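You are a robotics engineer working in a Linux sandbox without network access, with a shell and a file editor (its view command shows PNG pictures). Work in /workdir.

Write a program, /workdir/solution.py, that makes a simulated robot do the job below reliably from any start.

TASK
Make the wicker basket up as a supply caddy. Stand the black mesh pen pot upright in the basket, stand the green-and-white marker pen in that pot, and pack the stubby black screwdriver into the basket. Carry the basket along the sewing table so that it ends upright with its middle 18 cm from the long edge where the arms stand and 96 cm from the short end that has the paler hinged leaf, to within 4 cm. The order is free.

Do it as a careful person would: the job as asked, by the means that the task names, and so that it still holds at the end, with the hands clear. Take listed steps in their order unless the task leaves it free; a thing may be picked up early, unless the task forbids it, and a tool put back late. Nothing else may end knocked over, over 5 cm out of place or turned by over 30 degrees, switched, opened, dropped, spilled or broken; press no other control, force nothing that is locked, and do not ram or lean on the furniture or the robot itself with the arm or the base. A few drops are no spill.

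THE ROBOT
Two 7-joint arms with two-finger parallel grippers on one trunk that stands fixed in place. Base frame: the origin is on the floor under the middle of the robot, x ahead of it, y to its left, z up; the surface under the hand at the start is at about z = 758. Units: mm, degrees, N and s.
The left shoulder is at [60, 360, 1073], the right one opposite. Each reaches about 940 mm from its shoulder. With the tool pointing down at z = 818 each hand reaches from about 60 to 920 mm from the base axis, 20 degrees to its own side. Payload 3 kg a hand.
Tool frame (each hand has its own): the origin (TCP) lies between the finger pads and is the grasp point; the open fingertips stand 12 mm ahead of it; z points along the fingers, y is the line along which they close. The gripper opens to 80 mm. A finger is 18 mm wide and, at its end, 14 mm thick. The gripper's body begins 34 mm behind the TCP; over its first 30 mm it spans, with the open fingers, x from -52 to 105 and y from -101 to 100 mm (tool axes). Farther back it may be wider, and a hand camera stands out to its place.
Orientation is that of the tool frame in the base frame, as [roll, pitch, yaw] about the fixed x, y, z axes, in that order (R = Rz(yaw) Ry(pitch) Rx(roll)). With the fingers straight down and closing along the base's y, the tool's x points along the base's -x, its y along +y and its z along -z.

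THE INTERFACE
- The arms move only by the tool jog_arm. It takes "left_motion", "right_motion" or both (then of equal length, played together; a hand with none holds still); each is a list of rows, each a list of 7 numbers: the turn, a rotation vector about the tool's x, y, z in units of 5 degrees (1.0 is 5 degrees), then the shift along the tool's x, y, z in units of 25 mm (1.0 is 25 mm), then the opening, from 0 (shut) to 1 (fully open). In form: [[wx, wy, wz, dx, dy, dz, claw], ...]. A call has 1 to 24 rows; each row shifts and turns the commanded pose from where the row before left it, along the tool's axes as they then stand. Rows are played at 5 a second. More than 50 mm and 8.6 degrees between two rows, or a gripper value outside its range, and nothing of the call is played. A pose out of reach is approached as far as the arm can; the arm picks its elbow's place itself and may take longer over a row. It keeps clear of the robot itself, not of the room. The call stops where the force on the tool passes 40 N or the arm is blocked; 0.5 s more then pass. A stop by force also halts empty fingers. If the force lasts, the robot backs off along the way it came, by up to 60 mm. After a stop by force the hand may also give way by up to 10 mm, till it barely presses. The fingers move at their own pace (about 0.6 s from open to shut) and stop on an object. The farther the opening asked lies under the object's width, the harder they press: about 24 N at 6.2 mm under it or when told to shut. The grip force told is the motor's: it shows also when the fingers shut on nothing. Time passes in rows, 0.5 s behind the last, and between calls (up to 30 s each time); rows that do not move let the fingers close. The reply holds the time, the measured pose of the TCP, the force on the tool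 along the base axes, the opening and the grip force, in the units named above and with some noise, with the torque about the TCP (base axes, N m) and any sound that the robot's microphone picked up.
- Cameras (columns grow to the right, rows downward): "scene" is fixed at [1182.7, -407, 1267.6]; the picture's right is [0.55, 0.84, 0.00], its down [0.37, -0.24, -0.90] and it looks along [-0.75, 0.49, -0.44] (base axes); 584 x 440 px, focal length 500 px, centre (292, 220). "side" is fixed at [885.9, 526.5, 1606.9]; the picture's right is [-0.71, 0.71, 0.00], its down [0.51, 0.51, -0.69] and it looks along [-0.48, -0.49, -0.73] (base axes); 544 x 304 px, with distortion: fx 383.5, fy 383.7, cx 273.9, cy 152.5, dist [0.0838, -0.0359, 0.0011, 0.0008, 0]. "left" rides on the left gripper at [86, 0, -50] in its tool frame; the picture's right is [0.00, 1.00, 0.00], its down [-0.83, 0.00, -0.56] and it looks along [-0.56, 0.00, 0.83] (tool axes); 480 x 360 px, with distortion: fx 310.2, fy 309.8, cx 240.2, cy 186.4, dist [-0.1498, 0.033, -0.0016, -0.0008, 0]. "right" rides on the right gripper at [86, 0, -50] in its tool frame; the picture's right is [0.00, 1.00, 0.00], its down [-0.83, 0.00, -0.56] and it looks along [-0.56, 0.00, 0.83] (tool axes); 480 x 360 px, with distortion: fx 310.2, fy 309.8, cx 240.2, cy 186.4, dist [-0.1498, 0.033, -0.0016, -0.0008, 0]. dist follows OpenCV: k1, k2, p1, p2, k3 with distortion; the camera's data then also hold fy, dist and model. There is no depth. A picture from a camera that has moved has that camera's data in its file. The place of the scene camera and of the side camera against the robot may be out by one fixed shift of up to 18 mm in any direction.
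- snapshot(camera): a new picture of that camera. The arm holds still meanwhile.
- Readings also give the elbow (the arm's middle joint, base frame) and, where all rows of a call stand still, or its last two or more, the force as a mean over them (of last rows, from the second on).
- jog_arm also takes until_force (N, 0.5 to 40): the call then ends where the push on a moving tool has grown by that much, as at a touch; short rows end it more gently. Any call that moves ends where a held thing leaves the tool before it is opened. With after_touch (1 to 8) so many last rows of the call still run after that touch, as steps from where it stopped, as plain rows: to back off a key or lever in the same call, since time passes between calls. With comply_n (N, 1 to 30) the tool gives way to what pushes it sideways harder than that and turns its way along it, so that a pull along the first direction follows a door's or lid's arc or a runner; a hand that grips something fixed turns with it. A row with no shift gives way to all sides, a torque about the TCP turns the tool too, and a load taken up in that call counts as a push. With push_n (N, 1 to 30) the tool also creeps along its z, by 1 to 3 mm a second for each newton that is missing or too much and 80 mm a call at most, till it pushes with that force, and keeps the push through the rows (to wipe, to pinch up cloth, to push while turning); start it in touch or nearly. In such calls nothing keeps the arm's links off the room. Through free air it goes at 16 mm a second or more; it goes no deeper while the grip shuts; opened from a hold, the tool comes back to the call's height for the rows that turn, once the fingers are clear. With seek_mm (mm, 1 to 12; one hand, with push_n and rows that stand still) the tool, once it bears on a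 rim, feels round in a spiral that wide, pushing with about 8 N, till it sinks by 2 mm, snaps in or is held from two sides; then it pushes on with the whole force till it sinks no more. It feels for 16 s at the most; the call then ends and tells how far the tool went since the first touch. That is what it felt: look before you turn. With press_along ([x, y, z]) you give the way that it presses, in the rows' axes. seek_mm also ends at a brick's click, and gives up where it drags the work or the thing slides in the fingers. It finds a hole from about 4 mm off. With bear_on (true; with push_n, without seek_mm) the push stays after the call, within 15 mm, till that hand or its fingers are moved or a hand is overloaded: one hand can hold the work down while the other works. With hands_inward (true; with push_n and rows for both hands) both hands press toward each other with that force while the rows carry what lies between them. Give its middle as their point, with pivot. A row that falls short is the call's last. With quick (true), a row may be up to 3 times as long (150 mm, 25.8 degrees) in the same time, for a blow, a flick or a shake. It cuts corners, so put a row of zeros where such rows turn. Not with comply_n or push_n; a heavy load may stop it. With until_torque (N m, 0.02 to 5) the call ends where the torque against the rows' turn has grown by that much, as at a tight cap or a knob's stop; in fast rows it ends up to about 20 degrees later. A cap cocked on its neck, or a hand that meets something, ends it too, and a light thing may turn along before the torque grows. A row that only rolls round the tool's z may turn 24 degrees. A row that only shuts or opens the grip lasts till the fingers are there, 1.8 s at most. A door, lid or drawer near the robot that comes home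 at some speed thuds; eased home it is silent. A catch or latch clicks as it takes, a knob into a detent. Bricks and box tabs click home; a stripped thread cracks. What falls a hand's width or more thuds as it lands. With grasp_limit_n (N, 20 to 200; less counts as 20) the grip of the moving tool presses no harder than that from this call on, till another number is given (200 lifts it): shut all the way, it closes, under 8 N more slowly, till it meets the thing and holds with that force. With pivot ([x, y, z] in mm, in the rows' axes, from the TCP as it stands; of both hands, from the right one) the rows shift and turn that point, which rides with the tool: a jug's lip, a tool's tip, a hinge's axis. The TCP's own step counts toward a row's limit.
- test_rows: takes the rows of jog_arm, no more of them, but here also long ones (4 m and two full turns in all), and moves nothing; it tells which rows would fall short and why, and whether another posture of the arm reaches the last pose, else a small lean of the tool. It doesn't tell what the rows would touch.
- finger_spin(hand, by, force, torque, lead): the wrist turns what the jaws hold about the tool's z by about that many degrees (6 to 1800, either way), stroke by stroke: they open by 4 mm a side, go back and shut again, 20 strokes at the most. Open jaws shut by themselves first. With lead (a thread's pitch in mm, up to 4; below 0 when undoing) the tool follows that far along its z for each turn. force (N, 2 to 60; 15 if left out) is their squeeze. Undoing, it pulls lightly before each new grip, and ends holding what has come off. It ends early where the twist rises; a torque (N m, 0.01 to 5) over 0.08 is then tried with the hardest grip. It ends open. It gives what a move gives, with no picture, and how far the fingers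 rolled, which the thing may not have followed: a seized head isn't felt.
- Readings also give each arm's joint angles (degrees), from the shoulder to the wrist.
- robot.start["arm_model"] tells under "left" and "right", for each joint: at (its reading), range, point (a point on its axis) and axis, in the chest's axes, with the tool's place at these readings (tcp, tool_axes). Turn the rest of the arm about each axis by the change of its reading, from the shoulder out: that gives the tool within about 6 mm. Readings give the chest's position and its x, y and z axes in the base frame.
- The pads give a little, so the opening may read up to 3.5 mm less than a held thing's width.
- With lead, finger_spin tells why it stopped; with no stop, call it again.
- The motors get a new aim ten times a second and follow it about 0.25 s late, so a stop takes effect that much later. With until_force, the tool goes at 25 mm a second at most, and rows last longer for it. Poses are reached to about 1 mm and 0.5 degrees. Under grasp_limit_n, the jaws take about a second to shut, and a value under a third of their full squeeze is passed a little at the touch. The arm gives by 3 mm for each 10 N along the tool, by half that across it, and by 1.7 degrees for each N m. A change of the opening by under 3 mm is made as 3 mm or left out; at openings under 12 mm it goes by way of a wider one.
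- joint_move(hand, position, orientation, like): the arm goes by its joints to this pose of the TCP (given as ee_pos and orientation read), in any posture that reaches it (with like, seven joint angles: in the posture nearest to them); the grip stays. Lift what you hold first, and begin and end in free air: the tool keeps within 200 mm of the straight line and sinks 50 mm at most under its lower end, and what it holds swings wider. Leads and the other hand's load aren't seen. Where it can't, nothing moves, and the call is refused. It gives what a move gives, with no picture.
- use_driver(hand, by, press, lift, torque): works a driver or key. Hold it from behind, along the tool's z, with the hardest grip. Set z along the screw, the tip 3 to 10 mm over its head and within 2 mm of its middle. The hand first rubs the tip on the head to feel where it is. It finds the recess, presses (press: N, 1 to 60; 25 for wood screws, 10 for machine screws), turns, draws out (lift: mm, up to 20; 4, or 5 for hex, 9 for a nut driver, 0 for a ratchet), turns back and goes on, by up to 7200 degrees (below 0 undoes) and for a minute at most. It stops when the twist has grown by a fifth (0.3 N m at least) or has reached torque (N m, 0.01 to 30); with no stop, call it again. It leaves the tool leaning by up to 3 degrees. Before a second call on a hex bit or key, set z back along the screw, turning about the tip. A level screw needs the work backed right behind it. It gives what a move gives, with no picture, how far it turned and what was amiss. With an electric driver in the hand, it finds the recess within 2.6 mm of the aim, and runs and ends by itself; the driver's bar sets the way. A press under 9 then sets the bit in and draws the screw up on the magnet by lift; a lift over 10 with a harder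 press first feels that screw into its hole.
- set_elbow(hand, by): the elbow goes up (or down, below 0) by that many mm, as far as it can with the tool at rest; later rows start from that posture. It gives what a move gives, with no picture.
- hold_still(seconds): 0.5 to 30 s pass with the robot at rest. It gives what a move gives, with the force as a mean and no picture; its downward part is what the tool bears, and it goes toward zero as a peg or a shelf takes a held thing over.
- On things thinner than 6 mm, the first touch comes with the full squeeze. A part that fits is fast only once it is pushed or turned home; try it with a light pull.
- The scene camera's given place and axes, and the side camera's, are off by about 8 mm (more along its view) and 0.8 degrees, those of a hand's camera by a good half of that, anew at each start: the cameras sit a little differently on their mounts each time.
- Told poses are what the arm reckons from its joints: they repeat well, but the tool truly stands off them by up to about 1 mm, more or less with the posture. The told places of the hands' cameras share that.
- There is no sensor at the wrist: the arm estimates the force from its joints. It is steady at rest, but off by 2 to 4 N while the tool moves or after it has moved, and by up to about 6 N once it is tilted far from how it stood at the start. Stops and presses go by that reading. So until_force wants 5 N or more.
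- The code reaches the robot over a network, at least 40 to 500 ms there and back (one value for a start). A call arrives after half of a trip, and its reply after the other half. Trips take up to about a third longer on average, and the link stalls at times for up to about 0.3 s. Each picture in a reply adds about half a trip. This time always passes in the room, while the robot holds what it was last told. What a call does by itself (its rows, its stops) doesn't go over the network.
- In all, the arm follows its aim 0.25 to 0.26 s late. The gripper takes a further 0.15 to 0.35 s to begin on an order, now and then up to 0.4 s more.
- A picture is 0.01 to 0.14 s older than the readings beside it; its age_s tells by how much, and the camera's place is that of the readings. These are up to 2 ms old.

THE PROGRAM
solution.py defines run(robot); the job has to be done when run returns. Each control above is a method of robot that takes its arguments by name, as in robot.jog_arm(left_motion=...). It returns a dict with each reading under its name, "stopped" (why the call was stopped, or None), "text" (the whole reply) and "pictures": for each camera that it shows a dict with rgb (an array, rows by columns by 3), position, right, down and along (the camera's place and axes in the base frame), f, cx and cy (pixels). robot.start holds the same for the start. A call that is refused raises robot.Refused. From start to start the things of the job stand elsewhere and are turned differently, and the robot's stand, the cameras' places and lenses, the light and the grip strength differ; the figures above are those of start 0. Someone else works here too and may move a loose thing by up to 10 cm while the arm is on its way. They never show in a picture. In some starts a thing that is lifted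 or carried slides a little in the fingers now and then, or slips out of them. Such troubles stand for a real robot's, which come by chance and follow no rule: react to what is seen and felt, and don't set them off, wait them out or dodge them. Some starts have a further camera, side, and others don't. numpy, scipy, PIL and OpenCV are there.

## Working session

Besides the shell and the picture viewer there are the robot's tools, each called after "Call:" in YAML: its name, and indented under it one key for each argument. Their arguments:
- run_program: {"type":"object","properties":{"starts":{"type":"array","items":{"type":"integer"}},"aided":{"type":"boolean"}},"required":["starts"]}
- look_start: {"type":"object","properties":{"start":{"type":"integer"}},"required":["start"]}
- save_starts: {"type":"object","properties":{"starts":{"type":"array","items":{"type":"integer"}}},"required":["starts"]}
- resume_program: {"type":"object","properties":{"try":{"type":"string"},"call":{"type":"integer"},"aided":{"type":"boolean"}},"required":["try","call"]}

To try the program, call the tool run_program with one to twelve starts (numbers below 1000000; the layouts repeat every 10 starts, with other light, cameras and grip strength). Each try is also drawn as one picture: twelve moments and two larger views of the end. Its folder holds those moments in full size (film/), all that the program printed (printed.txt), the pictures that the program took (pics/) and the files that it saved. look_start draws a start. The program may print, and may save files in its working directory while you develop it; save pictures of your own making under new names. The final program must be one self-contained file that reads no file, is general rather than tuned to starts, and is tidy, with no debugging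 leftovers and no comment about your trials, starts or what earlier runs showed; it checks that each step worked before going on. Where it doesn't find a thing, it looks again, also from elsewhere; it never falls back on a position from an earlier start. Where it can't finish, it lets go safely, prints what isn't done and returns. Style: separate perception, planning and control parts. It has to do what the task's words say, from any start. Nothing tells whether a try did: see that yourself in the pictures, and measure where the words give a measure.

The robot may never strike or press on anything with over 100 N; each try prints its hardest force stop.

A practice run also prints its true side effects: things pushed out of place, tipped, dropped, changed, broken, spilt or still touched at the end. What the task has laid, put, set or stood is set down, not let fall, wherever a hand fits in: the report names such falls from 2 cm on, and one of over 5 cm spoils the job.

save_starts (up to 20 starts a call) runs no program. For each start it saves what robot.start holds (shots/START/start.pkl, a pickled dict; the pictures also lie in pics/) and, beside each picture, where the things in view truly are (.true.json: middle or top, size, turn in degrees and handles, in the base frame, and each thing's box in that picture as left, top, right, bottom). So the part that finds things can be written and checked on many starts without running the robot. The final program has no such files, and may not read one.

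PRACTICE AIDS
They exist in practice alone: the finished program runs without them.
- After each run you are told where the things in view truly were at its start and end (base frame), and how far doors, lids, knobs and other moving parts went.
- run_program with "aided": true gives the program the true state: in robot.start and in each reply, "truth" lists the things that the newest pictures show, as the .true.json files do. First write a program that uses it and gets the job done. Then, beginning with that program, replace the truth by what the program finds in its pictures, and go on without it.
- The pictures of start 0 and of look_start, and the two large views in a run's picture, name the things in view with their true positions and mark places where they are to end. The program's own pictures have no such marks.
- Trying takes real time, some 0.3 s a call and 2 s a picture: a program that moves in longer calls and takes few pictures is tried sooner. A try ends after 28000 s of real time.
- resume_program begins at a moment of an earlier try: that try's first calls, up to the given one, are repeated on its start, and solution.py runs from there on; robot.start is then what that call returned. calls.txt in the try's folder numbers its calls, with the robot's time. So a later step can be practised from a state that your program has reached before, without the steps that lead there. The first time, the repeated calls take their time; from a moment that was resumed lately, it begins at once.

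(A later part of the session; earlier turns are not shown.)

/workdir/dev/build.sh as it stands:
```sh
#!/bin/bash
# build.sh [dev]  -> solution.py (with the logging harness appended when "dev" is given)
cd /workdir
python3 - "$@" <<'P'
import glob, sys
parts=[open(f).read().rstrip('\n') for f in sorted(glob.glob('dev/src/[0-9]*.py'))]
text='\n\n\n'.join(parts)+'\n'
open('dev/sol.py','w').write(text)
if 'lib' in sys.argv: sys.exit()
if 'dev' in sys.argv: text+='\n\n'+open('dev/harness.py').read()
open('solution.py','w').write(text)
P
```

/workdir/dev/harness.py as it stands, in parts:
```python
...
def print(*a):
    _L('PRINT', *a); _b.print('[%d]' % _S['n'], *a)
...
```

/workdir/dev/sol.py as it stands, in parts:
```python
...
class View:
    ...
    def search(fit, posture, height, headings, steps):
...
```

```bash
cd /workdir; cp -r dev/src dev/src_bak_d; dev/build.sh; python3 -c "import ast;ast.parse(open('solution.py').read())"; wc solution.py; tail -5 solution.py; cat dev/harness.py; cat dev/exp.sh dev/exp_base.py; ls runs | tail -15
```

```text
 1630 10046 85307 solution.py
    job.withdraw()
    for kind in job.undone():
        print(f"Not done: {STEPS[kind]}.")
    if not job.undone():
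        print("Done: the caddy is made up and stands at its place.")
# ---------------- development harness (not part of the final program) ----------------
import pickle as _pickle, time as _time, traceback as _tb, builtins as _b, sys as _sys
np.set_printoptions(precision=1, suppress=True, linewidth=200)
_log = open('log.txt', 'w')
_S = {'truth': {}, 'n': 0, 't': 0.0, 'view': 0}
_NAMES = {BASKET: 'finished-work basket', POT: 'pen pot', MARKER: 'marker pen', DRIVER: 'stubby screwdriver'}
def _L(*a):
    _log.write(('%3d %5.1f ' % (_S['n'], _S['t'])) + ' '.join(map(str, a)) + '\n'); _log.flush()
def print(*a):
    _L('PRINT', *a); _b.print('[%d]' % _S['n'], *a)
def _take(r):
    t = r.get('truth')
    if t:
        for x in (t['things'] if isinstance(t, dict) else t): _S['truth'][x['name']] = x
    _S['t'] = r.get('time', _S['t'])
def _true(kind):
    t = _S['truth'].get(_NAMES[kind])
    return t and (np.array(t['handles'][0] if kind == DRIVER else t['centre']), t['yaw'], t['tilt'])
def _desc(th):
    o = th.origin + (th.axis * 49 if th.kind == POT else 0)
    s = '%s score %.2f at %s hd %.0f el %.0f' % (th.kind, th.score, o, heading_of(th.axis), np.degrees(np.arcsin(np.clip(th.axis[2], -1, 1))))
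    t = _true(th.kind)
    if t: s += ' ERR %s %.0f (tilt %s)' % ((o - t[0])[:2 if th.kind == BASKET else 3], 0 if th.kind == POT else wrapped(heading_of(th.axis) - t[1], 180), t[2])
    return s
class _Robot:
    def __init__(s, r): s._r = r; s.start = r.start; s.Refused = r.Refused; _take(r.start)
    def __getattr__(s, name):
        def call(**kw):
            _S['n'] += 1
            r = getattr(s._r, name)(**kw); _take(r)
            if name == 'test_rows':
                if r['text'] != 'every row is in reach': _L('test', r['text'][:200])
            elif name == 'jog_arm':
                for h in HANDS:
                    if h + '_motion' in kw:
                        _L(' jog', h, len(kw[h + '_motion']), 'uf' if 'until_force' in kw else '', r[h + '_ee_pos'], r[h + '_orientation'], 'F', r[h + '_contact_force'], 'o', r[h + '_opening'], 'q7', r[h + '_joint angles'][6], ('STOP ' + r['stopped']) if r['stopped'] else '')
                if _S['truth']: _L('   true', [(k[:3], *map(str, _true(k))) for k in _NAMES if _true(k)])
                for k in r:
                    if 'sound' in k or 'hear' in k: _L('SOUND', k, r[k])
            return r
        return call
def _wrap(name, show):
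    f = globals()[name]
    def g(*a, **k):
        t = _time.process_time(); r = f(*a, **k); _L(name, show(r, *a), '%.1fs' % (_time.process_time() - t)); return r
    globals()[name] = g
_wrap('find_thing', lambda r, v, *a: 'v%d ' % v._id + _desc(r))
_wrap('find_table', lambda r, *a: r and (r.corner, heading_of(r.inward), 'goal', r.place(*GOAL), _S['truth'].get('table front', {}).get('top')))
_wrap('find_held_marker', lambda r, v, pose, e: 'v%d slope %.0f (%.0f) o %s (%s) ' % (v._id, level_pitch(r), level_pitch(e), r.origin, e.origin) + _desc(r.carried_to(pose)))
_wrap('rim_in_place', lambda r, *a: r)
_wrap('plan_goal', lambda r, sc, *a: (r.origin, heading_of(r.axis), np.array(sc.table.coordinates(r.origin))))
_wrap('find_camera_shift', lambda r, *a: r)
_view = Rig.view
def _view2(s, hand, fresh=True):
    v = _view(s, hand, fresh); _S['view'] += 1; v._id = _S['view']
    p = dict(s.readings['pictures'][hand]); p['rgb'] = cv2.imencode('.png', p['rgb'])[1]
    with open('views.pkl', 'ab') as f:
        _pickle.dump(dict(id=v._id, call=_S['n'], hand=hand, picture=p, tint=s.tints[hand], shift=np.median(s.camera_shifts[hand], axis=0), truth=dict(_S['truth']), caller=_sys._getframe(1).f_code.co_name,
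                          readings={k: x for k, x in s.readings.items() if k.startswith(HANDS)}, loads={h: (l.kind, l.origin, l.axis) for h, l in s.loads.items()}), f)
    return v
Rig.view = _view2
for _m in ('pick_up', 'set_down', 'put_in', 'carry', 'locate', 'bring_within_reach', 'put_down', 'rest', 'watch', 'look_at', 'review'):
    def _mk(name, f):
        def g(s, *a, **k):
            _L('>>', name, *[x if isinstance(x, (str, np.ndarray)) else x.pose if isinstance(x, Option) else x.origin if isinstance(x, Thing) else '' for x in a]); return f(s, *a, **k)
        return g
    if hasattr(Job, _m): setattr(Job, _m, _mk(_m, getattr(Job, _m)))
_run = run
def run(robot):
    try: _run(_Robot(robot))
    except Exception:
        _L(_tb.format_exc()); raise
#!/bin/bash
# exp.sh FILE: solution.py = library + experiment (defines run) + harness
cd /workdir; dev/build.sh lib; (cat dev/sol.py; cat dev/exp_base.py; cat $1; cat dev/harness.py) > solution.py

def resumed_job(robot):
    start = dict(robot.start); pics = {}
    for h in HANDS:
        r = robot.snapshot(camera=h); pics.update(r["pictures"]); start.update(r)
    start["pictures"] = pics; robot.start = start
    return Job(robot)
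def true_scene(tf):
    T = _S['truth']; b = T['finished-work basket']
    return Scene(Table(np.array([tf[0] - 180, tf[1] + 860, TABLE_Z]), unit(0.)), {BASKET: Thing(BASKET, at_height(b['centre'], TABLE_Z), unit(b['yaw']))})
022_start47
022_start48
022_start49
023_start24
023_start42
023_start50
023_start51
023_start52
023_start53
023_start54
023_start55
023_start56
023_start57
023_start58
023_start59
```

Call:
run_program:
  starts: [1000,1001,1002,1003,1004,1005,1006,1007,1008,1009]

```text
start 1000: the program ran to its end; ended at 265 s after 131 calls; force stops 0; side effects: none; picture: runs/024_start1000/film.png
truly, at the start (base frame, mm): pen pot middle [518.0, 365.0, 807.0], turned 29.0 degrees; basket top [660.0, 100.0, 766.0], turned -90.0 degrees; marker pen middle [718.0, -133.0, 767.0], turned 12.0 degrees; stubby screwdriver middle [683.0, -239.0, 774.0], turned -87.0 degrees; finished-work basket middle [660.0, 100.0, 808.0], turned -90.0 degrees; table front top [660.0, -60.0, 758.0], turned -90.0 degrees
truly, at the end (base frame, mm): pen pot middle [656.0, -110.0, 815.0], turned 57.0 degrees; basket top [657.0, -167.0, 766.0], turned -90.0 degrees; marker pen middle [638.0, -107.0, 835.0], turned 7.0 degrees; stubby screwdriver middle [677.0, -192.0, 782.0], turned 3.0 degrees; finished-work basket middle [657.0, -167.0, 808.0], turned -90.0 degrees; table front top [660.0, -60.0, 758.0], turned -90.0 degrees
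truly, parts that move: foot pressure screw turns from -180 (shut) to 180 (open) degrees: 0 at the start, 0 to 0 on the way, 0 at the end; winder spindle turns from 0 (shut) to 360 (open) degrees: 0 at the start, 0 to 0 on the way, 0 at the end; needle bar slides from -3 (shut) to 29 (open) mm: 7.7 at the start, 7.7 to 7.7 on the way, 7.7 at the end; hand crank turns from 0 (shut) to 360 (open) degrees: -0 at the start, -0 to -0 on the way, -0 at the end; hand wheel turns from 0 (shut) to 360 (open) degrees: -0 at the start, -0 to -0 on the way, -0 at the end; bobbin winder lever turns from 0 (shut) to 50 (open) degrees: 0 at the start, 0 to 0 on the way, 0 at the end; presser foot slides from 0 (shut) to 10 (open) mm: 1 at the start, 1 to 1 on the way, 1 at the end; thread tension dial turns from -120 (shut) to 120 (open) degrees: 0 at the start, 0 to 0 on the way, 0 at the end
Setback: the marker has left the left hand.
Done: the caddy is made up and stands at its place.

start 1001: the program ran to its end; ended at 263 s after 118 calls; force stops 0; side effects: none; picture: runs/024_start1001/film.png
truly, at the start (base frame, mm): pen pot middle [546.0, 476.0, 807.0], turned 116.0 degrees; basket top [639.0, 8.0, 766.0], turned -81.0 degrees; marker pen middle [589.0, -487.0, 767.0], turned -105.0 degrees; stubby screwdriver middle [834.0, -305.0, 774.0], turned -66.0 degrees; finished-work basket middle [639.0, 8.0, 808.0], turned -81.0 degrees; table front top [660.0, -160.0, 758.0], turned -90.0 degrees
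truly, at the end (base frame, mm): pen pot middle [657.0, -306.0, 815.0], turned 103.0 degrees; basket top [656.0, -257.0, 766.0], turned -90.0 degrees; marker pen middle [665.0, -300.0, 833.0], turned -128.0 degrees; stubby screwdriver middle [673.0, -235.0, 782.0], turned 0.0 degrees; finished-work basket middle [656.0, -257.0, 808.0], turned -90.0 degrees; table front top [660.0, -160.0, 758.0], turned -90.0 degrees
truly, parts that move: winder spindle turns from 0 (shut) to 360 (open) degrees: 0 at the start, 0 to 0 on the way, 0 at the end; foot pressure screw turns from -180 (shut) to 180 (open) degrees: 0 at the start, 0 to 0 on the way, 0 at the end; stitch length lever turns from 30 (shut) to -28 (open) degrees: 22 at the start, 22 to 22 on the way, 22 at the end; hand crank turns from 0 (shut) to 360 (open) degrees: -0 at the start, -0 to -0 on the way, -0 at the end; hand wheel turns from 0 (shut) to 360 (open) degrees: -0 at the start, -0 to -0 on the way, -0 at the end; bobbin winder lever turns from 0 (shut) to 50 (open) degrees: 0 at the start, 0 to 0 on the way, 0 at the end; middle table drawer slides from 0 (shut) to 240 (open) mm: 0 at the start, 0 to 0 on the way, 0 at the end; needle bar slides from -3 (shut) to 29 (open) mm: 7.7 at the start, 7.7 to 7.7 on the way, 7.7 at the end
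Setback: the pen pot has been moved.
Done: the caddy is made up and stands at its place.

start 1002: the program ran to its end; ended at 247 s after 124 calls; force stops 0; side effects: none; picture: runs/024_start1002/film.png
truly, at the start (base frame, mm): pen pot middle [536.0, 446.0, 807.0], turned 126.0 degrees; basket top [644.0, 21.0, 766.0], turned 3.0 degrees; marker pen middle [535.0, -372.0, 767.0], turned -114.0 degrees; stubby screwdriver middle [606.0, -485.0, 774.0], turned -159.0 degrees; finished-work basket middle [644.0, 21.0, 808.0], turned 3.0 degrees; table front top [610.0, -110.0, 758.0], turned -90.0 degrees; mobile phone middle [785.0, -365.0, 762.0], turned -86.0 degrees; thread take-up lever middle [1000.0, 163.0, 920.0], slid to -0.0 (shut -35.0, open 12.0); foot pressure screw middle [1018.0, 146.0, 956.0], turned to 0.0 degrees (shut -180.0, open 180.0)
truly, at the end (base frame, mm): pen pot middle [671.0, -207.0, 815.0], turned 150.0 degrees; basket top [614.0, -206.0, 766.0], turned 0.0 degrees; marker pen middle [683.0, -195.0, 836.0], turned -141.0 degrees; stubby screwdriver middle [590.0, -225.0, 782.0], turned -89.0 degrees; finished-work basket middle [614.0, -206.0, 808.0], turned 0.0 degrees; table front top [610.0, -110.0, 758.0], turned -90.0 degrees
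truly, parts that move: thread take-up lever slides from -35 (shut) to 12 (open) mm: -0 at the start, -0 to -0 on the way, -0 at the end; foot pressure screw turns from -180 (shut) to 180 (open) degrees: 0 at the start, 0 to 0 on the way, 0 at the end; winder spindle turns from 0 (shut) to 360 (open) degrees: 0 at the start, 0 to 0 on the way, 0 at the end; middle table drawer slides from 0 (shut) to 240 (open) mm: 0 at the start, 0 to 0 on the way, 0 at the end; right table drawer slides from 0 (shut) to 240 (open) mm: 0 at the start, 0 to 0 on the way, 0 at the end; hand crank turns from 0 (shut) to 360 (open) degrees: -0 at the start, -0 to -0 on the way, -0 at the end; stitch length lever turns from 30 (shut) to -28 (open) degrees: 22 at the start, 22 to 22 on the way, 22 at the end; hand wheel turns from 0 (shut) to 360 (open) degrees: -0 at the start, -0 to -0 on the way, -0 at the end
Setback: the screwdriver is not where it was.
Done: the caddy is made up and stands at its place.

start 1003: the program ran to its end; ended at 258 s after 116 calls; force stops 0; side effects: none; picture: runs/024_start1003/film.png
truly, at the start (base frame, mm): pen pot middle [668.0, 373.0, 807.0], turned 105.0 degrees; basket top [660.0, 116.0, 766.0], turned -90.0 degrees; marker pen middle [839.0, -207.0, 767.0], turned -159.0 degrees; stubby screwdriver middle [550.0, -163.0, 774.0], turned -25.0 degrees; finished-work basket middle [660.0, 116.0, 808.0], turned -90.0 degrees; table front top [660.0, -110.0, 758.0], turned -90.0 degrees
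truly, at the end (base frame, mm): pen pot middle [649.0, -155.0, 815.0], turned 107.0 degrees; basket top [651.0, -205.0, 766.0], turned -89.0 degrees; marker pen middle [645.0, -139.0, 836.0], turned 99.0 degrees; stubby screwdriver middle [668.0, -232.0, 782.0], turned 3.0 degrees; finished-work basket middle [651.0, -205.0, 808.0], turned -89.0 degrees; table front top [660.0, -110.0, 758.0], turned -90.0 degrees
truly, parts that move: foot pressure screw turns from -180 (shut) to 180 (open) degrees: 0 at the start, 0 to 0 on the way, 0 at the end; thread tension dial turns from -120 (shut) to 120 (open) degrees: 0 at the start, 0 to 0 on the way, 0 at the end; presser foot slides from 0 (shut) to 10 (open) mm: 1 at the start, 1 to 1 on the way, 1 at the end; winder spindle turns from 0 (shut) to 360 (open) degrees: 0 at the start, 0 to 0 on the way, 0 at the end; slide plate slides from 0 (shut) to 52 (open) mm: 0 at the start, 0 to 0 on the way, 0 at the end; needle bar slides from -3 (shut) to 29 (open) mm: 7.7 at the start, 7.7 to 7.7 on the way, 7.7 at the end; table leaf turns from 0 (shut) to 119 (open) degrees: -0 at the start, -0 to -0 on the way, -0 at the end; presser foot lever turns from 0 (shut) to 80 (open) degrees: -0 at the start, -0 to -0 on the way, -0 at the end
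Setback: the pen pot has been moved.
Done: the caddy is made up and stands at its place.

start 1004: the program ran to its end; ended at 285 s after 137 calls; force stops 0; side effects: none; picture: runs/024_start1004/film.png
truly, at the start (base frame, mm): pen pot middle [693.0, 449.0, 807.0], turned -60.0 degrees; basket top [660.0, 50.0, 766.0], turned -90.0 degrees; marker pen middle [658.0, -384.0, 767.0], turned -142.0 degrees; stubby screwdriver middle [766.0, -176.0, 774.0], turned 19.0 degrees; finished-work basket middle [660.0, 50.0, 808.0], turned -90.0 degrees; table front top [660.0, -110.0, 758.0], turned -90.0 degrees; mobile phone middle [835.0, -365.0, 762.0], turned -86.0 degrees
truly, at the end (base frame, mm): pen pot middle [654.0, -167.0, 815.0], turned -55.0 degrees; basket top [652.0, -214.0, 766.0], turned -91.0 degrees; marker pen middle [660.0, -152.0, 836.0], turned -112.0 degrees; stubby screwdriver middle [674.0, -251.0, 782.0], turned 0.0 degrees; finished-work basket middle [652.0, -214.0, 808.0], turned -91.0 degrees; table front top [660.0, -110.0, 758.0], turned -90.0 degrees
truly, parts that move: foot pressure screw turns from -180 (shut) to 180 (open) degrees: 0 at the start, 0 to 0 on the way, 0 at the end; needle bar slides from -3 (shut) to 29 (open) mm: 7.7 at the start, 7.7 to 7.7 on the way, 7.7 at the end; presser foot slides from 0 (shut) to 10 (open) mm: 1 at the start, 1 to 1 on the way, 1 at the end; winder spindle turns from 0 (shut) to 360 (open) degrees: 0 at the start, 0 to 0 on the way, 0 at the end; hand wheel turns from 0 (shut) to 360 (open) degrees: -0 at the start, -0 to -0 on the way, -0 at the end; hand crank turns from 0 (shut) to 360 (open) degrees: -0 at the start, -0 to -0 on the way, -0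 at the end; bobbin winder lever turns from 0 (shut) to 50 (open) degrees: 0 at the start, 0 to 0 on the way, 0 at the end; stitch length lever turns from 30 (shut) to -28 (open) degrees: 22 at the start, 22 to 22 on the way, 22 at the end
Setback: the screwdriver has been moved.
Done: the caddy is made up and stands at its place.

start 1005: the program ran to its end; ended at 286 s after 139 calls; force stops 0; side effects: none; picture: runs/024_start1005/film.png
truly, at the start (base frame, mm): pen pot middle [579.0, 404.0, 807.0], turned 75.0 degrees; basket top [647.0, 167.0, 766.0], turned 88.0 degrees; marker pen middle [596.0, -359.0, 767.0], turned -7.0 degrees; stubby screwdriver middle [829.0, -216.0, 774.0], turned 103.0 degrees; finished-work basket middle [647.0, 167.0, 808.0], turned 88.0 degrees; table front top [660.0, -110.0, 758.0], turned -90.0 degrees; winder spindle middle [1038.0, -108.0, 950.0], turned to 0.0 degrees (shut 0.0, open 360.0); navy thread spool middle [1050.0, -68.0, 968.0], turned -90.0 degrees; stitch length lever middle [998.0, -106.0, 829.0], turned to 22.0 degrees (shut 30.0, open -28.0); mobile phone middle [835.0, -365.0, 762.0], turned -86.0 degrees; hand crank middle [1050.0, -248.0, 956.0], turned to -0.0 degrees (shut 0.0, open 360.0); hand wheel middle [1050.0, -169.0, 903.0], turned to -0.0 degrees (shut 0.0, open 360.0)
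truly, at the end (base frame, mm): pen pot middle [654.0, -171.0, 815.0], turned 107.0 degrees; basket top [653.0, -226.0, 766.0], turned 90.0 degrees; marker pen middle [672.0, -172.0, 836.0], turned 12.0 degrees; stubby screwdriver middle [670.0, -249.0, 782.0], turned 1.0 degrees; finished-work basket middle [653.0, -226.0, 808.0], turned 90.0 degrees; table front top [660.0, -110.0, 758.0], turned -90.0 degrees
truly, parts that move: winder spindle turns from 0 (shut) to 360 (open) degrees: 0 at the start, 0 to 0 on the way, 0 at the end; stitch length lever turns from 30 (shut) to -28 (open) degrees: 22 at the start, 22 to 22 on the way, 22 at the end; hand crank turns from 0 (shut) to 360 (open) degrees: -0 at the start, -0 to -0 on the way, -0 at the end; hand wheel turns from 0 (shut) to 360 (open) degrees: -0 at the start, -0 to -0 on the way, -0 at the end; foot pressure screw turns from -180 (shut) to 180 (open) degrees: 0 at the start, 0 to 0 on the way, 0 at the end; needle bar slides from -3 (shut) to 29 (open) mm: 7.7 at the start, 7.7 to 7.7 on the way, 7.7 at the end; bobbin winder lever turns from 0 (shut) to 50 (open) degrees: 0 at the start, 0 to 0 on the way, 0 at the end; middle table drawer slides from 0 (shut) to 240 (open) mm: 0 at the start, 0 to 0 on the way, 0 at the end
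Setback: the basket has left the right hand.
Done: the caddy is made up and stands at its place.

start 1006: the program ran to its end; ended at 295 s after 145 calls; force stops 0; side effects: none; picture: runs/024_start1006/film.png
truly, at the start (base frame, mm): pen pot middle [540.0, 419.0, 807.0], turned -180.0 degrees; basket top [610.0, 100.0, 766.0], turned -90.0 degrees; marker pen middle [509.0, -167.0, 767.0], turned 36.0 degrees; stubby screwdriver middle [627.0, -431.0, 774.0], turned 105.0 degrees; finished-work basket middle [610.0, 100.0, 808.0], turned -90.0 degrees; table front top [610.0, -60.0, 758.0], turned -90.0 degrees; hand crank middle [1000.0, -198.0, 956.0], turned to -0.0 degrees (shut 0.0, open 360.0); mobile phone middle [785.0, -315.0, 762.0], turned -86.0 degrees; winder spindle middle [988.0, -58.0, 950.0], turned to 0.0 degrees (shut 0.0, open 360.0); navy thread spool middle [1000.0, -18.0, 968.0], turned -90.0 degrees; hand wheel middle [1000.0, -119.0, 903.0], turned to -0.0 degrees (shut 0.0, open 360.0); stitch length lever middle [948.0, -56.0, 829.0], turned to 22.0 degrees (shut 30.0, open -28.0); bobbin winder lever middle [1031.0, -62.0, 954.0], turned to 0.0 degrees (shut 0.0, open 50.0)
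truly, at the end (base frame, mm): pen pot middle [599.0, -118.0, 815.0], turned 177.0 degrees; basket top [599.0, -165.0, 766.0], turned -90.0 degrees; marker pen middle [594.0, -122.0, 831.0], turned 46.0 degrees; stubby screwdriver middle [619.0, -195.0, 782.0], turned -1.0 degrees; finished-work basket middle [599.0, -165.0, 808.0], turned -90.0 degrees; table front top [610.0, -60.0, 758.0], turned -90.0 degrees
truly, parts that move: hand crank turns from 0 (shut) to 360 (open) degrees: -0 at the start, -0 to -0 on the way, -0 at the end; winder spindle turns from 0 (shut) to 360 (open) degrees: 0 at the start, 0 to 0 on the way, 0 at the end; hand wheel turns from 0 (shut) to 360 (open) degrees: -0 at the start, -0 to -0 on the way, -0 at the end; stitch length lever turns from 30 (shut) to -28 (open) degrees: 22 at the start, 22 to 22 on the way, 22 at the end; bobbin winder lever turns from 0 (shut) to 50 (open) degrees: 0 at the start, 0 to 0 on the way, 0 at the end; foot pressure screw turns from -180 (shut) to 180 (open) degrees: 0 at the start, 0 to 0 on the way, 0 at the end; needle bar slides from -3 (shut) to 29 (open) mm: 7.7 at the start, 7.7 to 7.7 on the way, 7.7 at the end; middle table drawer slides from 0 (shut) to 240 (open) mm: 0 at the start, 0 to 0 on the way, 0 at the end
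Setback: a move was stopped: stopped in row 7 (left hand): the force on the tool changed by as much as was asked; the commanded pose now lies on the row's line, as far along as the tool got.
Setback: the marker has left the left hand.
Done: the caddy is made up and stands at its place.

start 1007: the program ran to its end; ended at 400 s after 232 calls; force stops 0; side effects: pen pot tipped; picture: runs/024_start1007/film.png
truly, at the start (base frame, mm): pen pot middle [539.0, 602.0, 807.0], turned -72.0 degrees; basket top [590.0, 130.0, 766.0], turned -98.0 degrees; marker pen middle [625.0, -351.0, 767.0], turned 145.0 degrees; stubby screwdriver middle [620.0, -179.0, 774.0], turned -112.0 degrees; finished-work basket middle [590.0, 130.0, 808.0], turned -98.0 degrees; table front top [610.0, -60.0, 758.0], turned -90.0 degrees
truly, at the end (base frame, mm): pen pot middle [341.0, 583.0, 40.0], turned -29.0 degrees; basket top [608.0, -148.0, 766.0], turned -90.0 degrees; marker pen middle [625.0, -351.0, 767.0], turned 145.0 degrees; stubby screwdriver middle [629.0, -170.0, 782.0], turned 4.0 degrees; finished-work basket middle [608.0, -148.0, 808.0], turned -90.0 degrees
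truly, parts that move: foot pressure screw turns from -180 (shut) to 180 (open) degrees: 0 at the start, 0 to 0 on the way, 0 at the end; thread take-up lever slides from -35 (shut) to 12 (open) mm: -0 at the start, -0 to -0 on the way, -0 at the end; winder spindle turns from 0 (shut) to 360 (open) degrees: 0 at the start, 0 to 0 on the way, 0 at the end; needle bar slides from -3 (shut) to 29 (open) mm: 7.7 at the start, 7.7 to 7.7 on the way, 7.7 at the end; stitch length lever turns from 30 (shut) to -28 (open) degrees: 22 at the start, 22 to 22 on the way, 22 at the end; hand wheel turns from 0 (shut) to 360 (open) degrees: -0 at the start, -0 to -0 on the way, -0 at the end; hand crank turns from 0 (shut) to 360 (open) degrees: -0 at the start, -0 to -0 on the way, -0 at the end; bobbin winder lever turns from 0 (shut) to 50 (open) degrees: 0 at the start, 0 to 0 on the way, 0 at the end
Setback: the screwdriver is not where it was.
Setback: the pen pot has left the left hand.
Setback: the pen pot is not where it was.
Setback: the pen pot is not where it was.
Setback: the pen pot is not where it was.
Setback: the pen pot is not where it was.
Setback: the pen pot is not where it was.
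Setback: the pen pot is not where it was.
Setback: the pen pot is not where it was.
Setback: the pen pot is not where it was.
Not done: stand the pen pot in the basket.
Not done: stand the marker in the pot.

start 1008: the program ran to its end; ended at 272 s after 135 calls; force stops 0; side effects: none; picture: runs/024_start1008/film.png
truly, at the start (base frame, mm): pen pot middle [701.0, 333.0, 807.0], turned -91.0 degrees; basket top [660.0, 0.0, 766.0], turned -90.0 degrees; marker pen middle [592.0, -372.0, 767.0], turned 94.0 degrees; stubby screwdriver middle [765.0, -286.0, 774.0], turned 140.0 degrees; finished-work basket middle [660.0, 0.0, 808.0], turned -90.0 degrees; table front top [660.0, -160.0, 758.0], turned -90.0 degrees
truly, at the end (base frame, mm): pen pot middle [654.0, -205.0, 815.0], turned -87.0 degrees; basket top [656.0, -257.0, 766.0], turned -90.0 degrees; marker pen middle [648.0, -201.0, 832.0], turned -72.0 degrees; stubby screwdriver middle [634.0, -286.0, 782.0], turned -179.0 degrees; finished-work basket middle [656.0, -257.0, 808.0], turned -90.0 degrees; table front top [660.0, -160.0, 758.0], turned -90.0 degrees
truly, parts that move: foot pressure screw turns from -180 (shut) to 180 (open) degrees: 0 at the start, 0 to 0 on the way, 0 at the end; stitch length lever turns from 30 (shut) to -28 (open) degrees: 22 at the start, 22 to 22 on the way, 22 at the end; hand crank turns from 0 (shut) to 360 (open) degrees: -0 at the start, -0 to -0 on the way, -0 at the end; hand wheel turns from 0 (shut) to 360 (open) degrees: -0 at the start, -0 to -0 on the way, -0 at the end; winder spindle turns from 0 (shut) to 360 (open) degrees: 0 at the start, 0 to 0 on the way, 0 at the end; bobbin winder lever turns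 from 0 (shut) to 50 (open) degrees: 0 at the start, 0 to 0 on the way, 0 at the end; presser foot slides from 0 (shut) to 10 (open) mm: 1 at the start, 1 to 1 on the way, 1 at the end; needle bar slides from -3 (shut) to 29 (open) mm: 7.7 at the start, 7.7 to 7.7 on the way, 7.7 at the end
Setback: the marker has left the right hand.
Done: the caddy is made up and stands at its place.

start 1009: the program ran to its end; ended at 273 s after 142 calls; force stops 0; side effects: none; picture: runs/024_start1009/film.png
truly, at the start (base frame, mm): pen pot middle [542.0, 422.0, 807.0], turned 113.0 degrees; basket top [623.0, 16.0, 766.0], turned 101.0 degrees; marker pen middle [572.0, -299.0, 767.0], turned -108.0 degrees; stubby screwdriver middle [663.0, -576.0, 774.0], turned -152.0 degrees; finished-work basket middle [623.0, 16.0, 808.0], turned 101.0 degrees; table front top [660.0, -160.0, 758.0], turned -90.0 degrees
truly, at the end (base frame, mm): pen pot middle [655.0, -198.0, 815.0], turned 68.0 degrees; basket top [654.0, -257.0, 766.0], turned 90.0 degrees; marker pen middle [663.0, -182.0, 836.0], turned 64.0 degrees; stubby screwdriver middle [633.0, -284.0, 782.0], turned -177.0 degrees; finished-work basket middle [654.0, -257.0, 808.0], turned 90.0 degrees; table front top [660.0, -160.0, 758.0], turned -90.0 degrees
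truly, parts that move: winder spindle turns from 0 (shut) to 360 (open) degrees: 0 at the start, 0 to 0 on the way, 0 at the end; foot pressure screw turns from -180 (shut) to 180 (open) degrees: 0 at the start, 0 to 0 on the way, 0 at the end; middle table drawer slides from 0 (shut) to 240 (open) mm: 0 at the start, 0 to 0 on the way, 0 at the end; right table drawer slides from 0 (shut) to 240 (open) mm: 0 at the start, 0 to 0 on the way, 0 at the end; hand crank turns from 0 (shut) to 360 (open) degrees: -0 at the start, -0 to -0 on the way, -0 at the end; stitch length lever turns from 30 (shut) to -28 (open) degrees: 22 at the start, 22 to 22 on the way, 22 at the end; needle bar slides from -3 (shut) to 29 (open) mm: 7.7 at the start, 7.7 to 7.7 on the way, 7.7 at the end; presser foot slides from 0 (shut) to 10 (open) mm: 1 at the start, 1 to 1 on the way, 1 at the end
Setback: the screwdriver has left the right hand.
Setback: the marker has left the right hand.
Done: the caddy is made up and stands at its place.
```

View /workdir/runs/024_start1007/film.png

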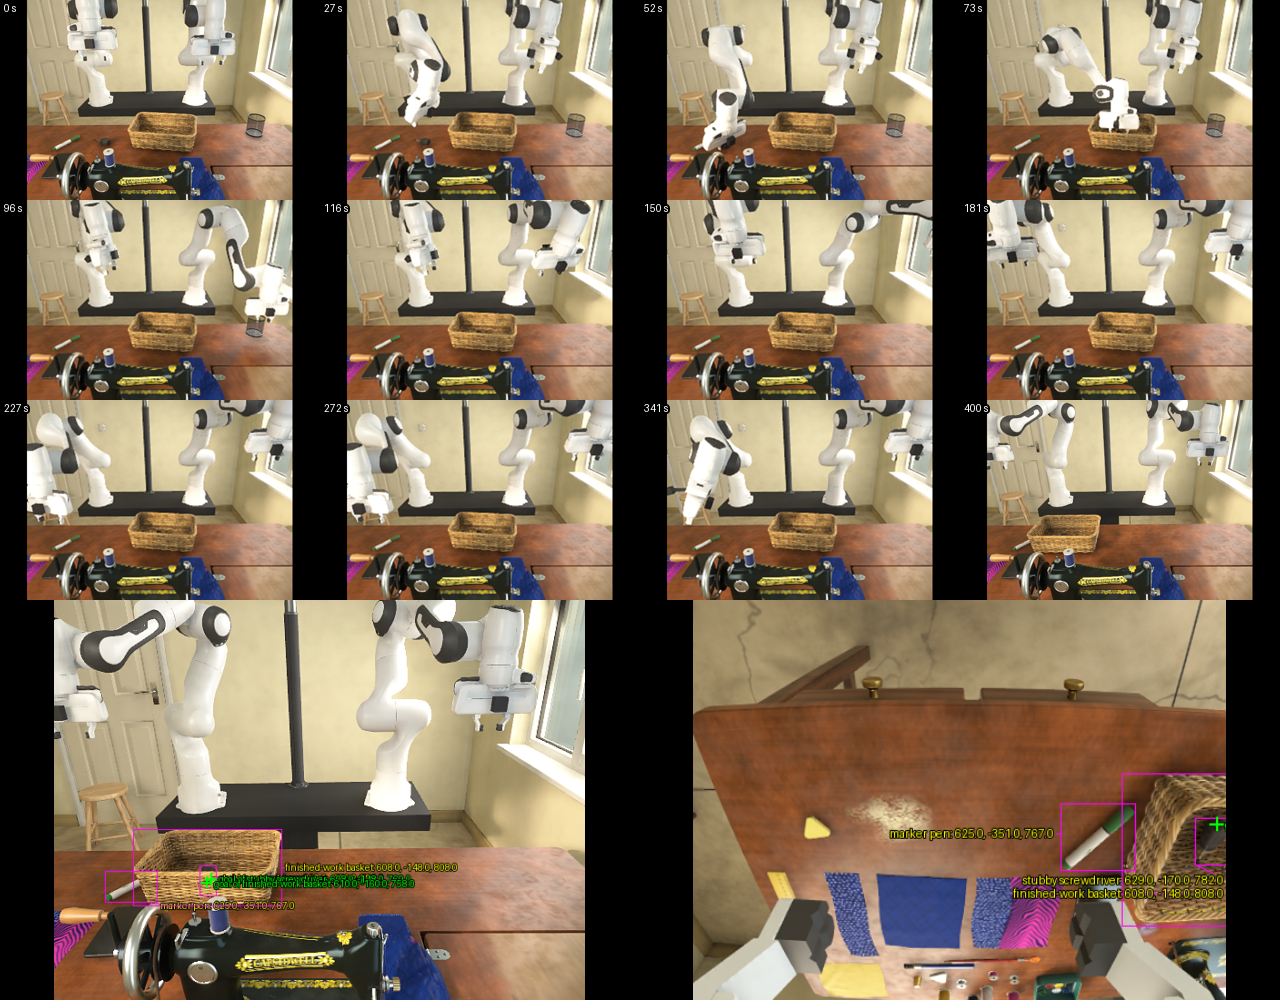

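```bash
cd /workdir/runs/024_start1007; ls . pics | head -90; sed -n 30,110p calls.txt | cut -c1-200
```

```text
.:
calls.txt
film
film.png
pics
printed.txt
solution.py

pics:
000_left.json
000_left.png
000_right.json
000_right.png
000_scene.json
000_scene.png
000_side.json
000_side.png
002_left.json
002_left.png
003_right.json
003_right.png
007_left.json
007_left.png
015_right.json
015_right.png
018_right.json
018_right.png
022_right.json
022_right.png
027_right.json
027_right.png
030_right.json
030_right.png
039_left.json
039_left.png
041_left.json
041_left.png
052_right.json
052_right.png
059_left.json
059_left.png
062_left.json
062_left.png
074_left.json
074_left.png
078_left.json
078_left.png
082_left.json
082_left.png
084_left.json
084_left.png
085_right.json
085_right.png
089_right.json
089_right.png
093_right.json
093_right.png
095_left.json
095_left.png
096_right.json
096_right.png
100_right.json
100_right.png
103_left.json
103_left.png
104_right.json
104_right.png
107_right.json
107_right.png
111_right.json
111_right.png
114_right.json
114_right.png
118_right.json
118_right.png
121_right.json
121_right.png
124_right.json
124_right.png
128_left.json
128_left.png
129_right.json
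129_right.png
133_right.json
133_right.png
136_right.json
136_right.png
140_right.json
140_right.png
144_right.json
30 60.5 s jog_arm
31 60.6 s snapshot
32 63.3 s jog_arm
33 63.4 s snapshot
34 67.3 s jog_arm
35 71.3 s jog_arm
36 72.5 s jog_arm
37 75.2 s jog_arm
38 76.5 s jog_arm
39 76.7 s test_rows
40 79.3 s jog_arm
41 79.5 s snapshot
42 80.1 s test_rows
43 84.4 s jog_arm
44 84.6 s test_rows
45 88.0 s jog_arm
46 89.3 s jog_arm
47 89.4 s snapshot
48 93.1 s jog_arm
49 93.2 s snapshot
50 96.3 s jog_arm
51 97.6 s jog_arm
52 99.4 s jog_arm
53 100.9 s jog_arm
54 101.3 s test_rows
55 103.8 s jog_arm
56 105.0 s jog_arm
57 105.2 s test_rows
58 109.1 s jog_arm
59 109.3 s snapshot
60 110.2 s test_rows
61 113.2 s jog_arm
62 113.3 s snapshot
63 114.3 s test_rows
64 115.9 s jog_arm
65 116.2 s snapshot
66 120.5 s jog_arm
67 120.7 s snapshot
68 120.9 s snapshot
69 123.5 s test_rows
70 127.5 s jog_arm
71 127.7 s snapshot
72 128.9 s test_rows
73 133.4 s jog_arm
74 133.7 s snapshot
75 139.3 s jog_arm
76 139.5 s snapshot
77 139.7 s snapshot
78 141.3 s test_rows
79 144.4 s jog_arm
80 144.5 s snapshot
81 149.9 s jog_arm
82 150.1 s snapshot
83 150.3 s snapshot
84 152.3 s test_rows
85 156.3 s jog_arm
86 156.4 s snapshot
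87 158.3 s test_rows
88 161.9 s jog_arm
89 162.1 s snapshot
90 162.9 s test_rows
91 164.6 s jog_arm
92 164.8 s snapshot
93 165.6 s test_rows
94 168.0 s jog_arm
95 168.1 s snapshot
96 168.9 s test_rows
97 171.0 s jog_arm
98 171.1 s snapshot
99 171.9 s test_rows
100 174.9 s jog_arm
101 175.1 s snapshot
102 181.2 s jog_arm
103 183.4 s jog_arm
104 183.6 s snapshot
105 183.9 s snapshot
106 186.0 s test_rows
107 191.0 s jog_arm
108 191.2 s snapshot
109 192.2 s test_rows
110 196.7 s jog_arm
```

```bash
cd /workdir; cp solution.py dev/final_v1.py; cat > solution.py <<'E'
import numpy as np
def run(robot):
    s = robot.start
    print({k: v for k, v in s.items() if k in ('time','left_ee_pos','left_orientation','left_opening','stopped')}, s['text'][:300])
    for i in range(3):
        r = robot.snapshot(camera='scene')
        t = r['truth']; t = t['things'] if isinstance(t, dict) else t
        print(r['time'], [(x['name'], x.get('centre'), x.get('tilt')) for x in t if x['name']=='pen pot'])
E
```

```text
(no output)
```

Call:
resume_program:
  try: "024_start1007"
  call: 55
  aided: true

```text
start 1007: the program crashed; ended at 104 s after 1 calls; force stops 0; side effects: pen pot tipped; picture: runs/025_start1007/film.png
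truly, at the start (base frame, mm): pen pot middle [539.0, 602.0, 807.0], turned -72.0 degrees; basket top [590.0, 130.0, 766.0], turned -98.0 degrees; marker pen middle [625.0, -351.0, 767.0], turned 145.0 degrees; stubby screwdriver middle [620.0, -179.0, 774.0], turned -112.0 degrees; finished-work basket middle [590.0, 130.0, 808.0], turned -98.0 degrees; table front top [610.0, -60.0, 758.0], turned -90.0 degrees
truly, at the end (base frame, mm): pen pot middle [355.0, 477.0, 686.0], turned -132.0 degrees; basket top [590.0, 130.0, 766.0], turned -98.0 degrees; marker pen middle [625.0, -351.0, 767.0], turned 145.0 degrees; stubby screwdriver middle [608.0, 105.0, 782.0], turned -4.0 degrees; finished-work basket middle [590.0, 130.0, 808.0], turned -98.0 degrees; table front top [610.0, -60.0, 758.0], turned -90.0 degrees; left table drawer middle [561.0, 600.0, 666.0], slid to 0.0 (shut 0.0, open 240.0); phone pouch middle [895.0, 259.0, 765.0], its own corners [[737.0, 294.0, 759.0], [737.0, 200.0, 759.0], [1008.0, 193.0, 761.0], [1027.0, 324.0, 764.0]], 100% lying open
truly, parts that move: foot pressure screw turns from -180 (shut) to 180 (open) degrees: 0 at the start, 0 to 0 on the way, 0 at the end; thread take-up lever slides from -35 (shut) to 12 (open) mm: -0 at the start, -0 to -0 on the way, -0 at the end; winder spindle turns from 0 (shut) to 360 (open) degrees: 0 at the start, 0 to 0 on the way, 0 at the end; needle bar slides from -3 (shut) to 29 (open) mm: 7.7 at the start, 7.7 to 7.7 on the way, 7.7 at the end; stitch length lever turns from 30 (shut) to -28 (open) degrees: 22 at the start, 22 to 22 on the way, 22 at the end; hand wheel turns from 0 (shut) to 360 (open) degrees: -0 at the start, -0 to -0 on the way, -0 at the end; hand crank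 turns from 0 (shut) to 360 (open) degrees: -0 at the start, -0 to -0 on the way, -0 at the end; bobbin winder lever turns from 0 (shut) to 50 (open) degrees: 0 at the start, 0 to 0 on the way, 0 at the end
{'stopped': 'stopped in row 10 (left hand): the held thing left the tool; the commanded pose is now the measured one', 'time': 103.8, 'left_ee_pos': [556.7, 450.8, 957.5], 'left_orientation': [179.5, -0.2, -166.4], 'left_opening': 0.0} time: 103.8
left_ee_pos: [556.7, 450.8, 957.5]
left_orientation: [179.5, -0.2, -166.4]
left_contact_force: [0.4, 0.2, -1.3]
left_moment: [0.04, 0.09, 0.16]
left_opening: 0.0
left_grasp_force: 23.3
left_joint angles: [1.5, 1.9, -11.7, 134.5, -0.1, 43.8, 3.4]
left_elbow: [152.1, 373.8, 1385.9]
right_e
Traceback (most recent call last):
  File "solution.py", line 8, in run
    print(r['time'], [(x['name'], x.get('centre'), x.get('tilt')) for x in t if x['name']=='pen pot'])
          ~^^^^^^^^
KeyError: 'time'
```

```bash
cd /workdir; cp dev/final_v1.py solution.py; cat > dev/slips.py <<'E'
import glob, re, sys, ast, numpy as np
np.set_printoptions(precision=0, suppress=True, linewidth=200)
for f in sorted(glob.glob('runs/*/log.txt')):
    if len(sys.argv) > 1 and f[5:8] < sys.argv[1]: continue
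    L = open(f).read().split('\n')
    chaos = 'CHAOS' in open(f.replace('log.txt', 'solution.py')).read().upper()
    for i, l in enumerate(L):
        if 'held thing left' in l and ' jog' in l:
            kind = next((re.search(r'the (.*) has left', m).group(1) for m in L[i:i+6] if 'has left' in m), '?')
            pos = ast.literal_eval(re.search(r'\[[^\]]*\]', l).group(0))
            t = float(l.split()[1])
            g = next((float(m.split()[1]) for m in L[i::-1] if ' jog' in m and re.search(r' jog \w+ 1 ', m)), 0)
            later = [m for m in L[i:] if '   true' in m]
            def at(m, k):
                r = re.search(r"\('%s', '\[([^\]]*)\]', '([^']*)', '([^']*)'" % k, m)
                return r and (np.array([float(x) for x in r.group(1).split()]), r.group(3))
            j = next((n for n, m in enumerate(L[i:]) if 'pick_up' in m or '>> carry' in m), len(L) - i - 1)
            before = [m for m in L[i:i + j + 8] if '   true' in m]
            e = before and at(before[-1], kind[:3]); b = before and at(before[-1], 'bas')
            print(f[5:-8], 'C' if chaos else ' ', kind[:7], 'dt %.0f' % (t - g), 'hand', np.array(pos), '->', e, 'moved %.0f' % np.linalg.norm((e[0] - pos)[:2]) if e else '', 'bas', b and b[0][:2])
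E
python3 dev/slips.py; cat dev/chaos.py
```

```text
007_start1   screwdr dt 2 hand [ 737. -157.  904.] -> (array([ 723., -156.,  774.]), '154') moved 14 bas [639.   9.]
007_start1   screwdr dt 3 hand [671. -54. 902.] -> (array([-133., -626.,   18.]), '135') moved 987 bas [611. 126.]
009_start2   screwdr dt 6 hand [ 625. -347.  902.] -> (array([ 755., -270.,  774.]), '22') moved 151 bas [644.  21.]
011_start15   screwdr dt 14 hand [644. 142. 883.] -> (array([637.,  81., 782.]), '166') moved 61 bas [647. 167.]
011_start15   marker dt 39 hand [ 662. -150.  870.] -> (array([ 625., -152.,  767.]), '0') moved 37 bas [647. 167.]
011_start15   basket dt 5 hand [652. 273. 878.] -> (array([647., 120., 808.]), '0') moved 153 bas [647. 120.]
011_start15   basket dt 5 hand [641. -36. 878.] -> (array([647., 120., 808.]), '0') moved 156 bas [647. 120.]
011_start16   screwdr dt 28 hand [ 607. -448.  849.] -> (array([ 608., -473.,  775.]), '78') moved 25 bas [610. 100.]
011_start19   marker dt 3 hand [ 540. -276.  862.] -> (array([ 524., -303.,  768.]), '72') moved 31 bas [623.  16.]
011_start19   marker dt 3 hand [ 545. -259.  882.] -> (array([ 539., -286.,  768.]), '108') moved 28 bas [623.  16.]
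015_start16   pen pot dt 7 hand [604. 376. 961.] -> (array([733., 386., 798.]), '90') moved 129 bas [610. 100.]
017_start21   marker dt 3 hand [ 603. -444.  889.] -> (array([ 600., -444.,  767.]), '18') moved 3 bas [639.   8.]
017_start21   marker dt 3 hand [ 617. -399.  883.] -> (array([ 597., -435.,  766.]), '54') moved 42 bas [639.   8.]
017_start23   screwdr dt 3 hand [ 530. -154.  876.] -> (array([ 538., -161.,  774.]), '22') moved 10 bas [660. 116.]
017_start23   marker dt 4 hand [ 793. -224.  891.] -> (array([ 843., -203.,  767.]), '0') moved 54 bas [660. 116.]
017_start23   marker dt 2 hand [ 797. -219.  801.] -> (array([ 840., -198.,  767.]), '18') moved 48 bas [660. 116.]
017_start28   screwdr dt 3 hand [ 860. -308.  862.] -> (array([ 867., -318.,  774.]), '0') moved 13 bas [660.   0.]
017_start28   screwdr dt 7 hand [673. -48. 908.] -> (array([ 690., -120.,  784.]), '114') moved 74 bas [660.   0.]
018_start36 C screwdr dt 10 hand [614. -76. 906.] -> (array([748., -26., 775.]), '78') moved 143 bas [610. 101.]
018_start36 C screwdr dt 4 hand [747. -27. 899.] -> (array([790.,  71., 774.]), '0') moved 107 bas [550. 102.]
018_start39 C marker dt 10 hand [634. -29. 991.] -> (array([632., -52., 775.]), '0') moved 23 bas [623.  16.]
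018_start39 C pen pot dt 9 hand [659. 390. 947.] -> (array([761., 444., 798.]), '90') moved 116 bas [623.  16.]
018_start39 C pen pot dt 9 hand [675. 494. 895.] -> (array([684., 437., 807.]), '0') moved 58 bas [623.  16.]
018_start39 C pen pot dt 7 hand [642. 250. 961.] -> (array([794., 306., 798.]), '90') moved 162 bas [623.  15.]
018_start39 C pen pot dt 4 hand [815. 299. 922.] -> (array([857., 341., 798.]), '90') moved 59 bas [623.  15.]
019_start30   screwdr dt 7 hand [655.  72. 908.] -> (array([655., 166., 783.]), '100') moved 94 bas [660. 100.]
019_start31   screwdr dt 8 hand [630.  31. 908.] -> (array([569., 112., 782.]), '0') moved 101 bas [639.   8.]
019_start31   marker dt 2 hand [ 599. -442.  798.] -> (array([ 587., -485.,  767.]), '0') moved 45 bas [639.   8.]
021_start23 C pen pot dt 6 hand [630. 504. 866.] -> (array([645., 377., 807.]), '0') moved 128 bas [660. 116.]
021_start23 C marker dt 8 hand [735. -63. 967.] -> (array([757., -96., 767.]), '0') moved 40 bas [660. 116.]
021_start24 C screwdr dt 3 hand [ 747. -186.  806.] -> (array([ 739., -191.,  774.]), '22') moved 9 bas [646. 175.]
021_start24 C pen pot dt 6 hand [688. 463. 979.] -> (array([775., 349., 798.]), '90') moved 143 bas [646. 175.]
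022_start40   marker dt 22 hand [652. 181. 909.] -> (array([646., 171., 837.]), '75') moved 11 bas [661. 137.]
022_start40   basket dt 2 hand [658. 293. 878.] -> (array([660., 138., 808.]), '0') moved 155 bas [660. 138.]
022_start40   basket dt 2 hand [656. -15. 878.] -> (array([660., 138., 808.]), '0') moved 153 bas [660. 138.]
022_start42   pen pot dt 4 hand [537. 486. 949.] -> (array([668., 461., 798.]), '90') moved 133 bas [644.  21.]
023_start55   marker dt 4 hand [ 643. -365.  896.] -> (array([ 638., -366.,  767.]), '0') moved 5 bas [647. 167.]
023_start55   marker dt 10 hand [664. 139. 998.] -> (array([724., 162., 774.]), '145') moved 64 bas [647. 167.]
023_start56   screwdr dt 11 hand [612.  -8. 908.] -> (array([604.,  27., 783.]), '100') moved 35 bas [610. 100.]
# ---------------- development only: drop things on purpose to practise the recovery ----------------
import random as _random
_CH = {}
LATE = True
_play = Rig.play
def _play2(s, rows, **o):
    if not _CH:
        rnd = _CH['rnd'] = _random.Random(str(s.robot.start['left_ee_pos']) + str(s.robot.start['pictures']['left']['position']))
        _CH['plan'] = rnd.choice(CHAOS)
        _CH['left'] = list(_CH['plan']); _CH['count'] = {}
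    rnd = _CH['rnd']; callers = [_sys._getframe(i).f_code.co_name for i in range(1, 8)]
    for hand in list(rows):
        load = s.loads.get(hand)
        if not load or load.kind not in _CH['left'] or s.asked[hand] != 0: continue
        n = len(rows[hand]); k = None
        if load.kind == BASKET and 'carry' in callers and 'deliver' in callers and n > 8 and 'until_force' not in o:
            k = rnd.randrange(0, n - 2); hand = rnd.choice(HANDS)
        elif load.kind != BASKET and 'travel' in callers and 'put_in' in callers and 'rest' not in callers and 'pick_up' not in callers and n > 4:
            k = max(n - 2 - rnd.randrange(0, 9), 0) if LATE else rnd.randrange(1, max(n // 2, 2))
        if k is None: continue
        _CH['left'].remove(load.kind)
        cut = {h: [list(r) for r in rows[h][:k + 2]] + [[0.0] * 7] * 4 for h in rows}
        cut[hand] = [list(r) for r in cut[hand]]
        for r in cut[hand][k:k + 3]: r[6] = min((s.opening(hand) + 14) / 80, 1)
        print('CHAOS drop', load.kind, hand, 'row', k, 'of', n)
        _play(s, cut); _play(s, {hand: [[0.0] * 7]})
        return 'the held thing left the tool'
    return _play(s, rows, **o)
Rig.play = _play2
```

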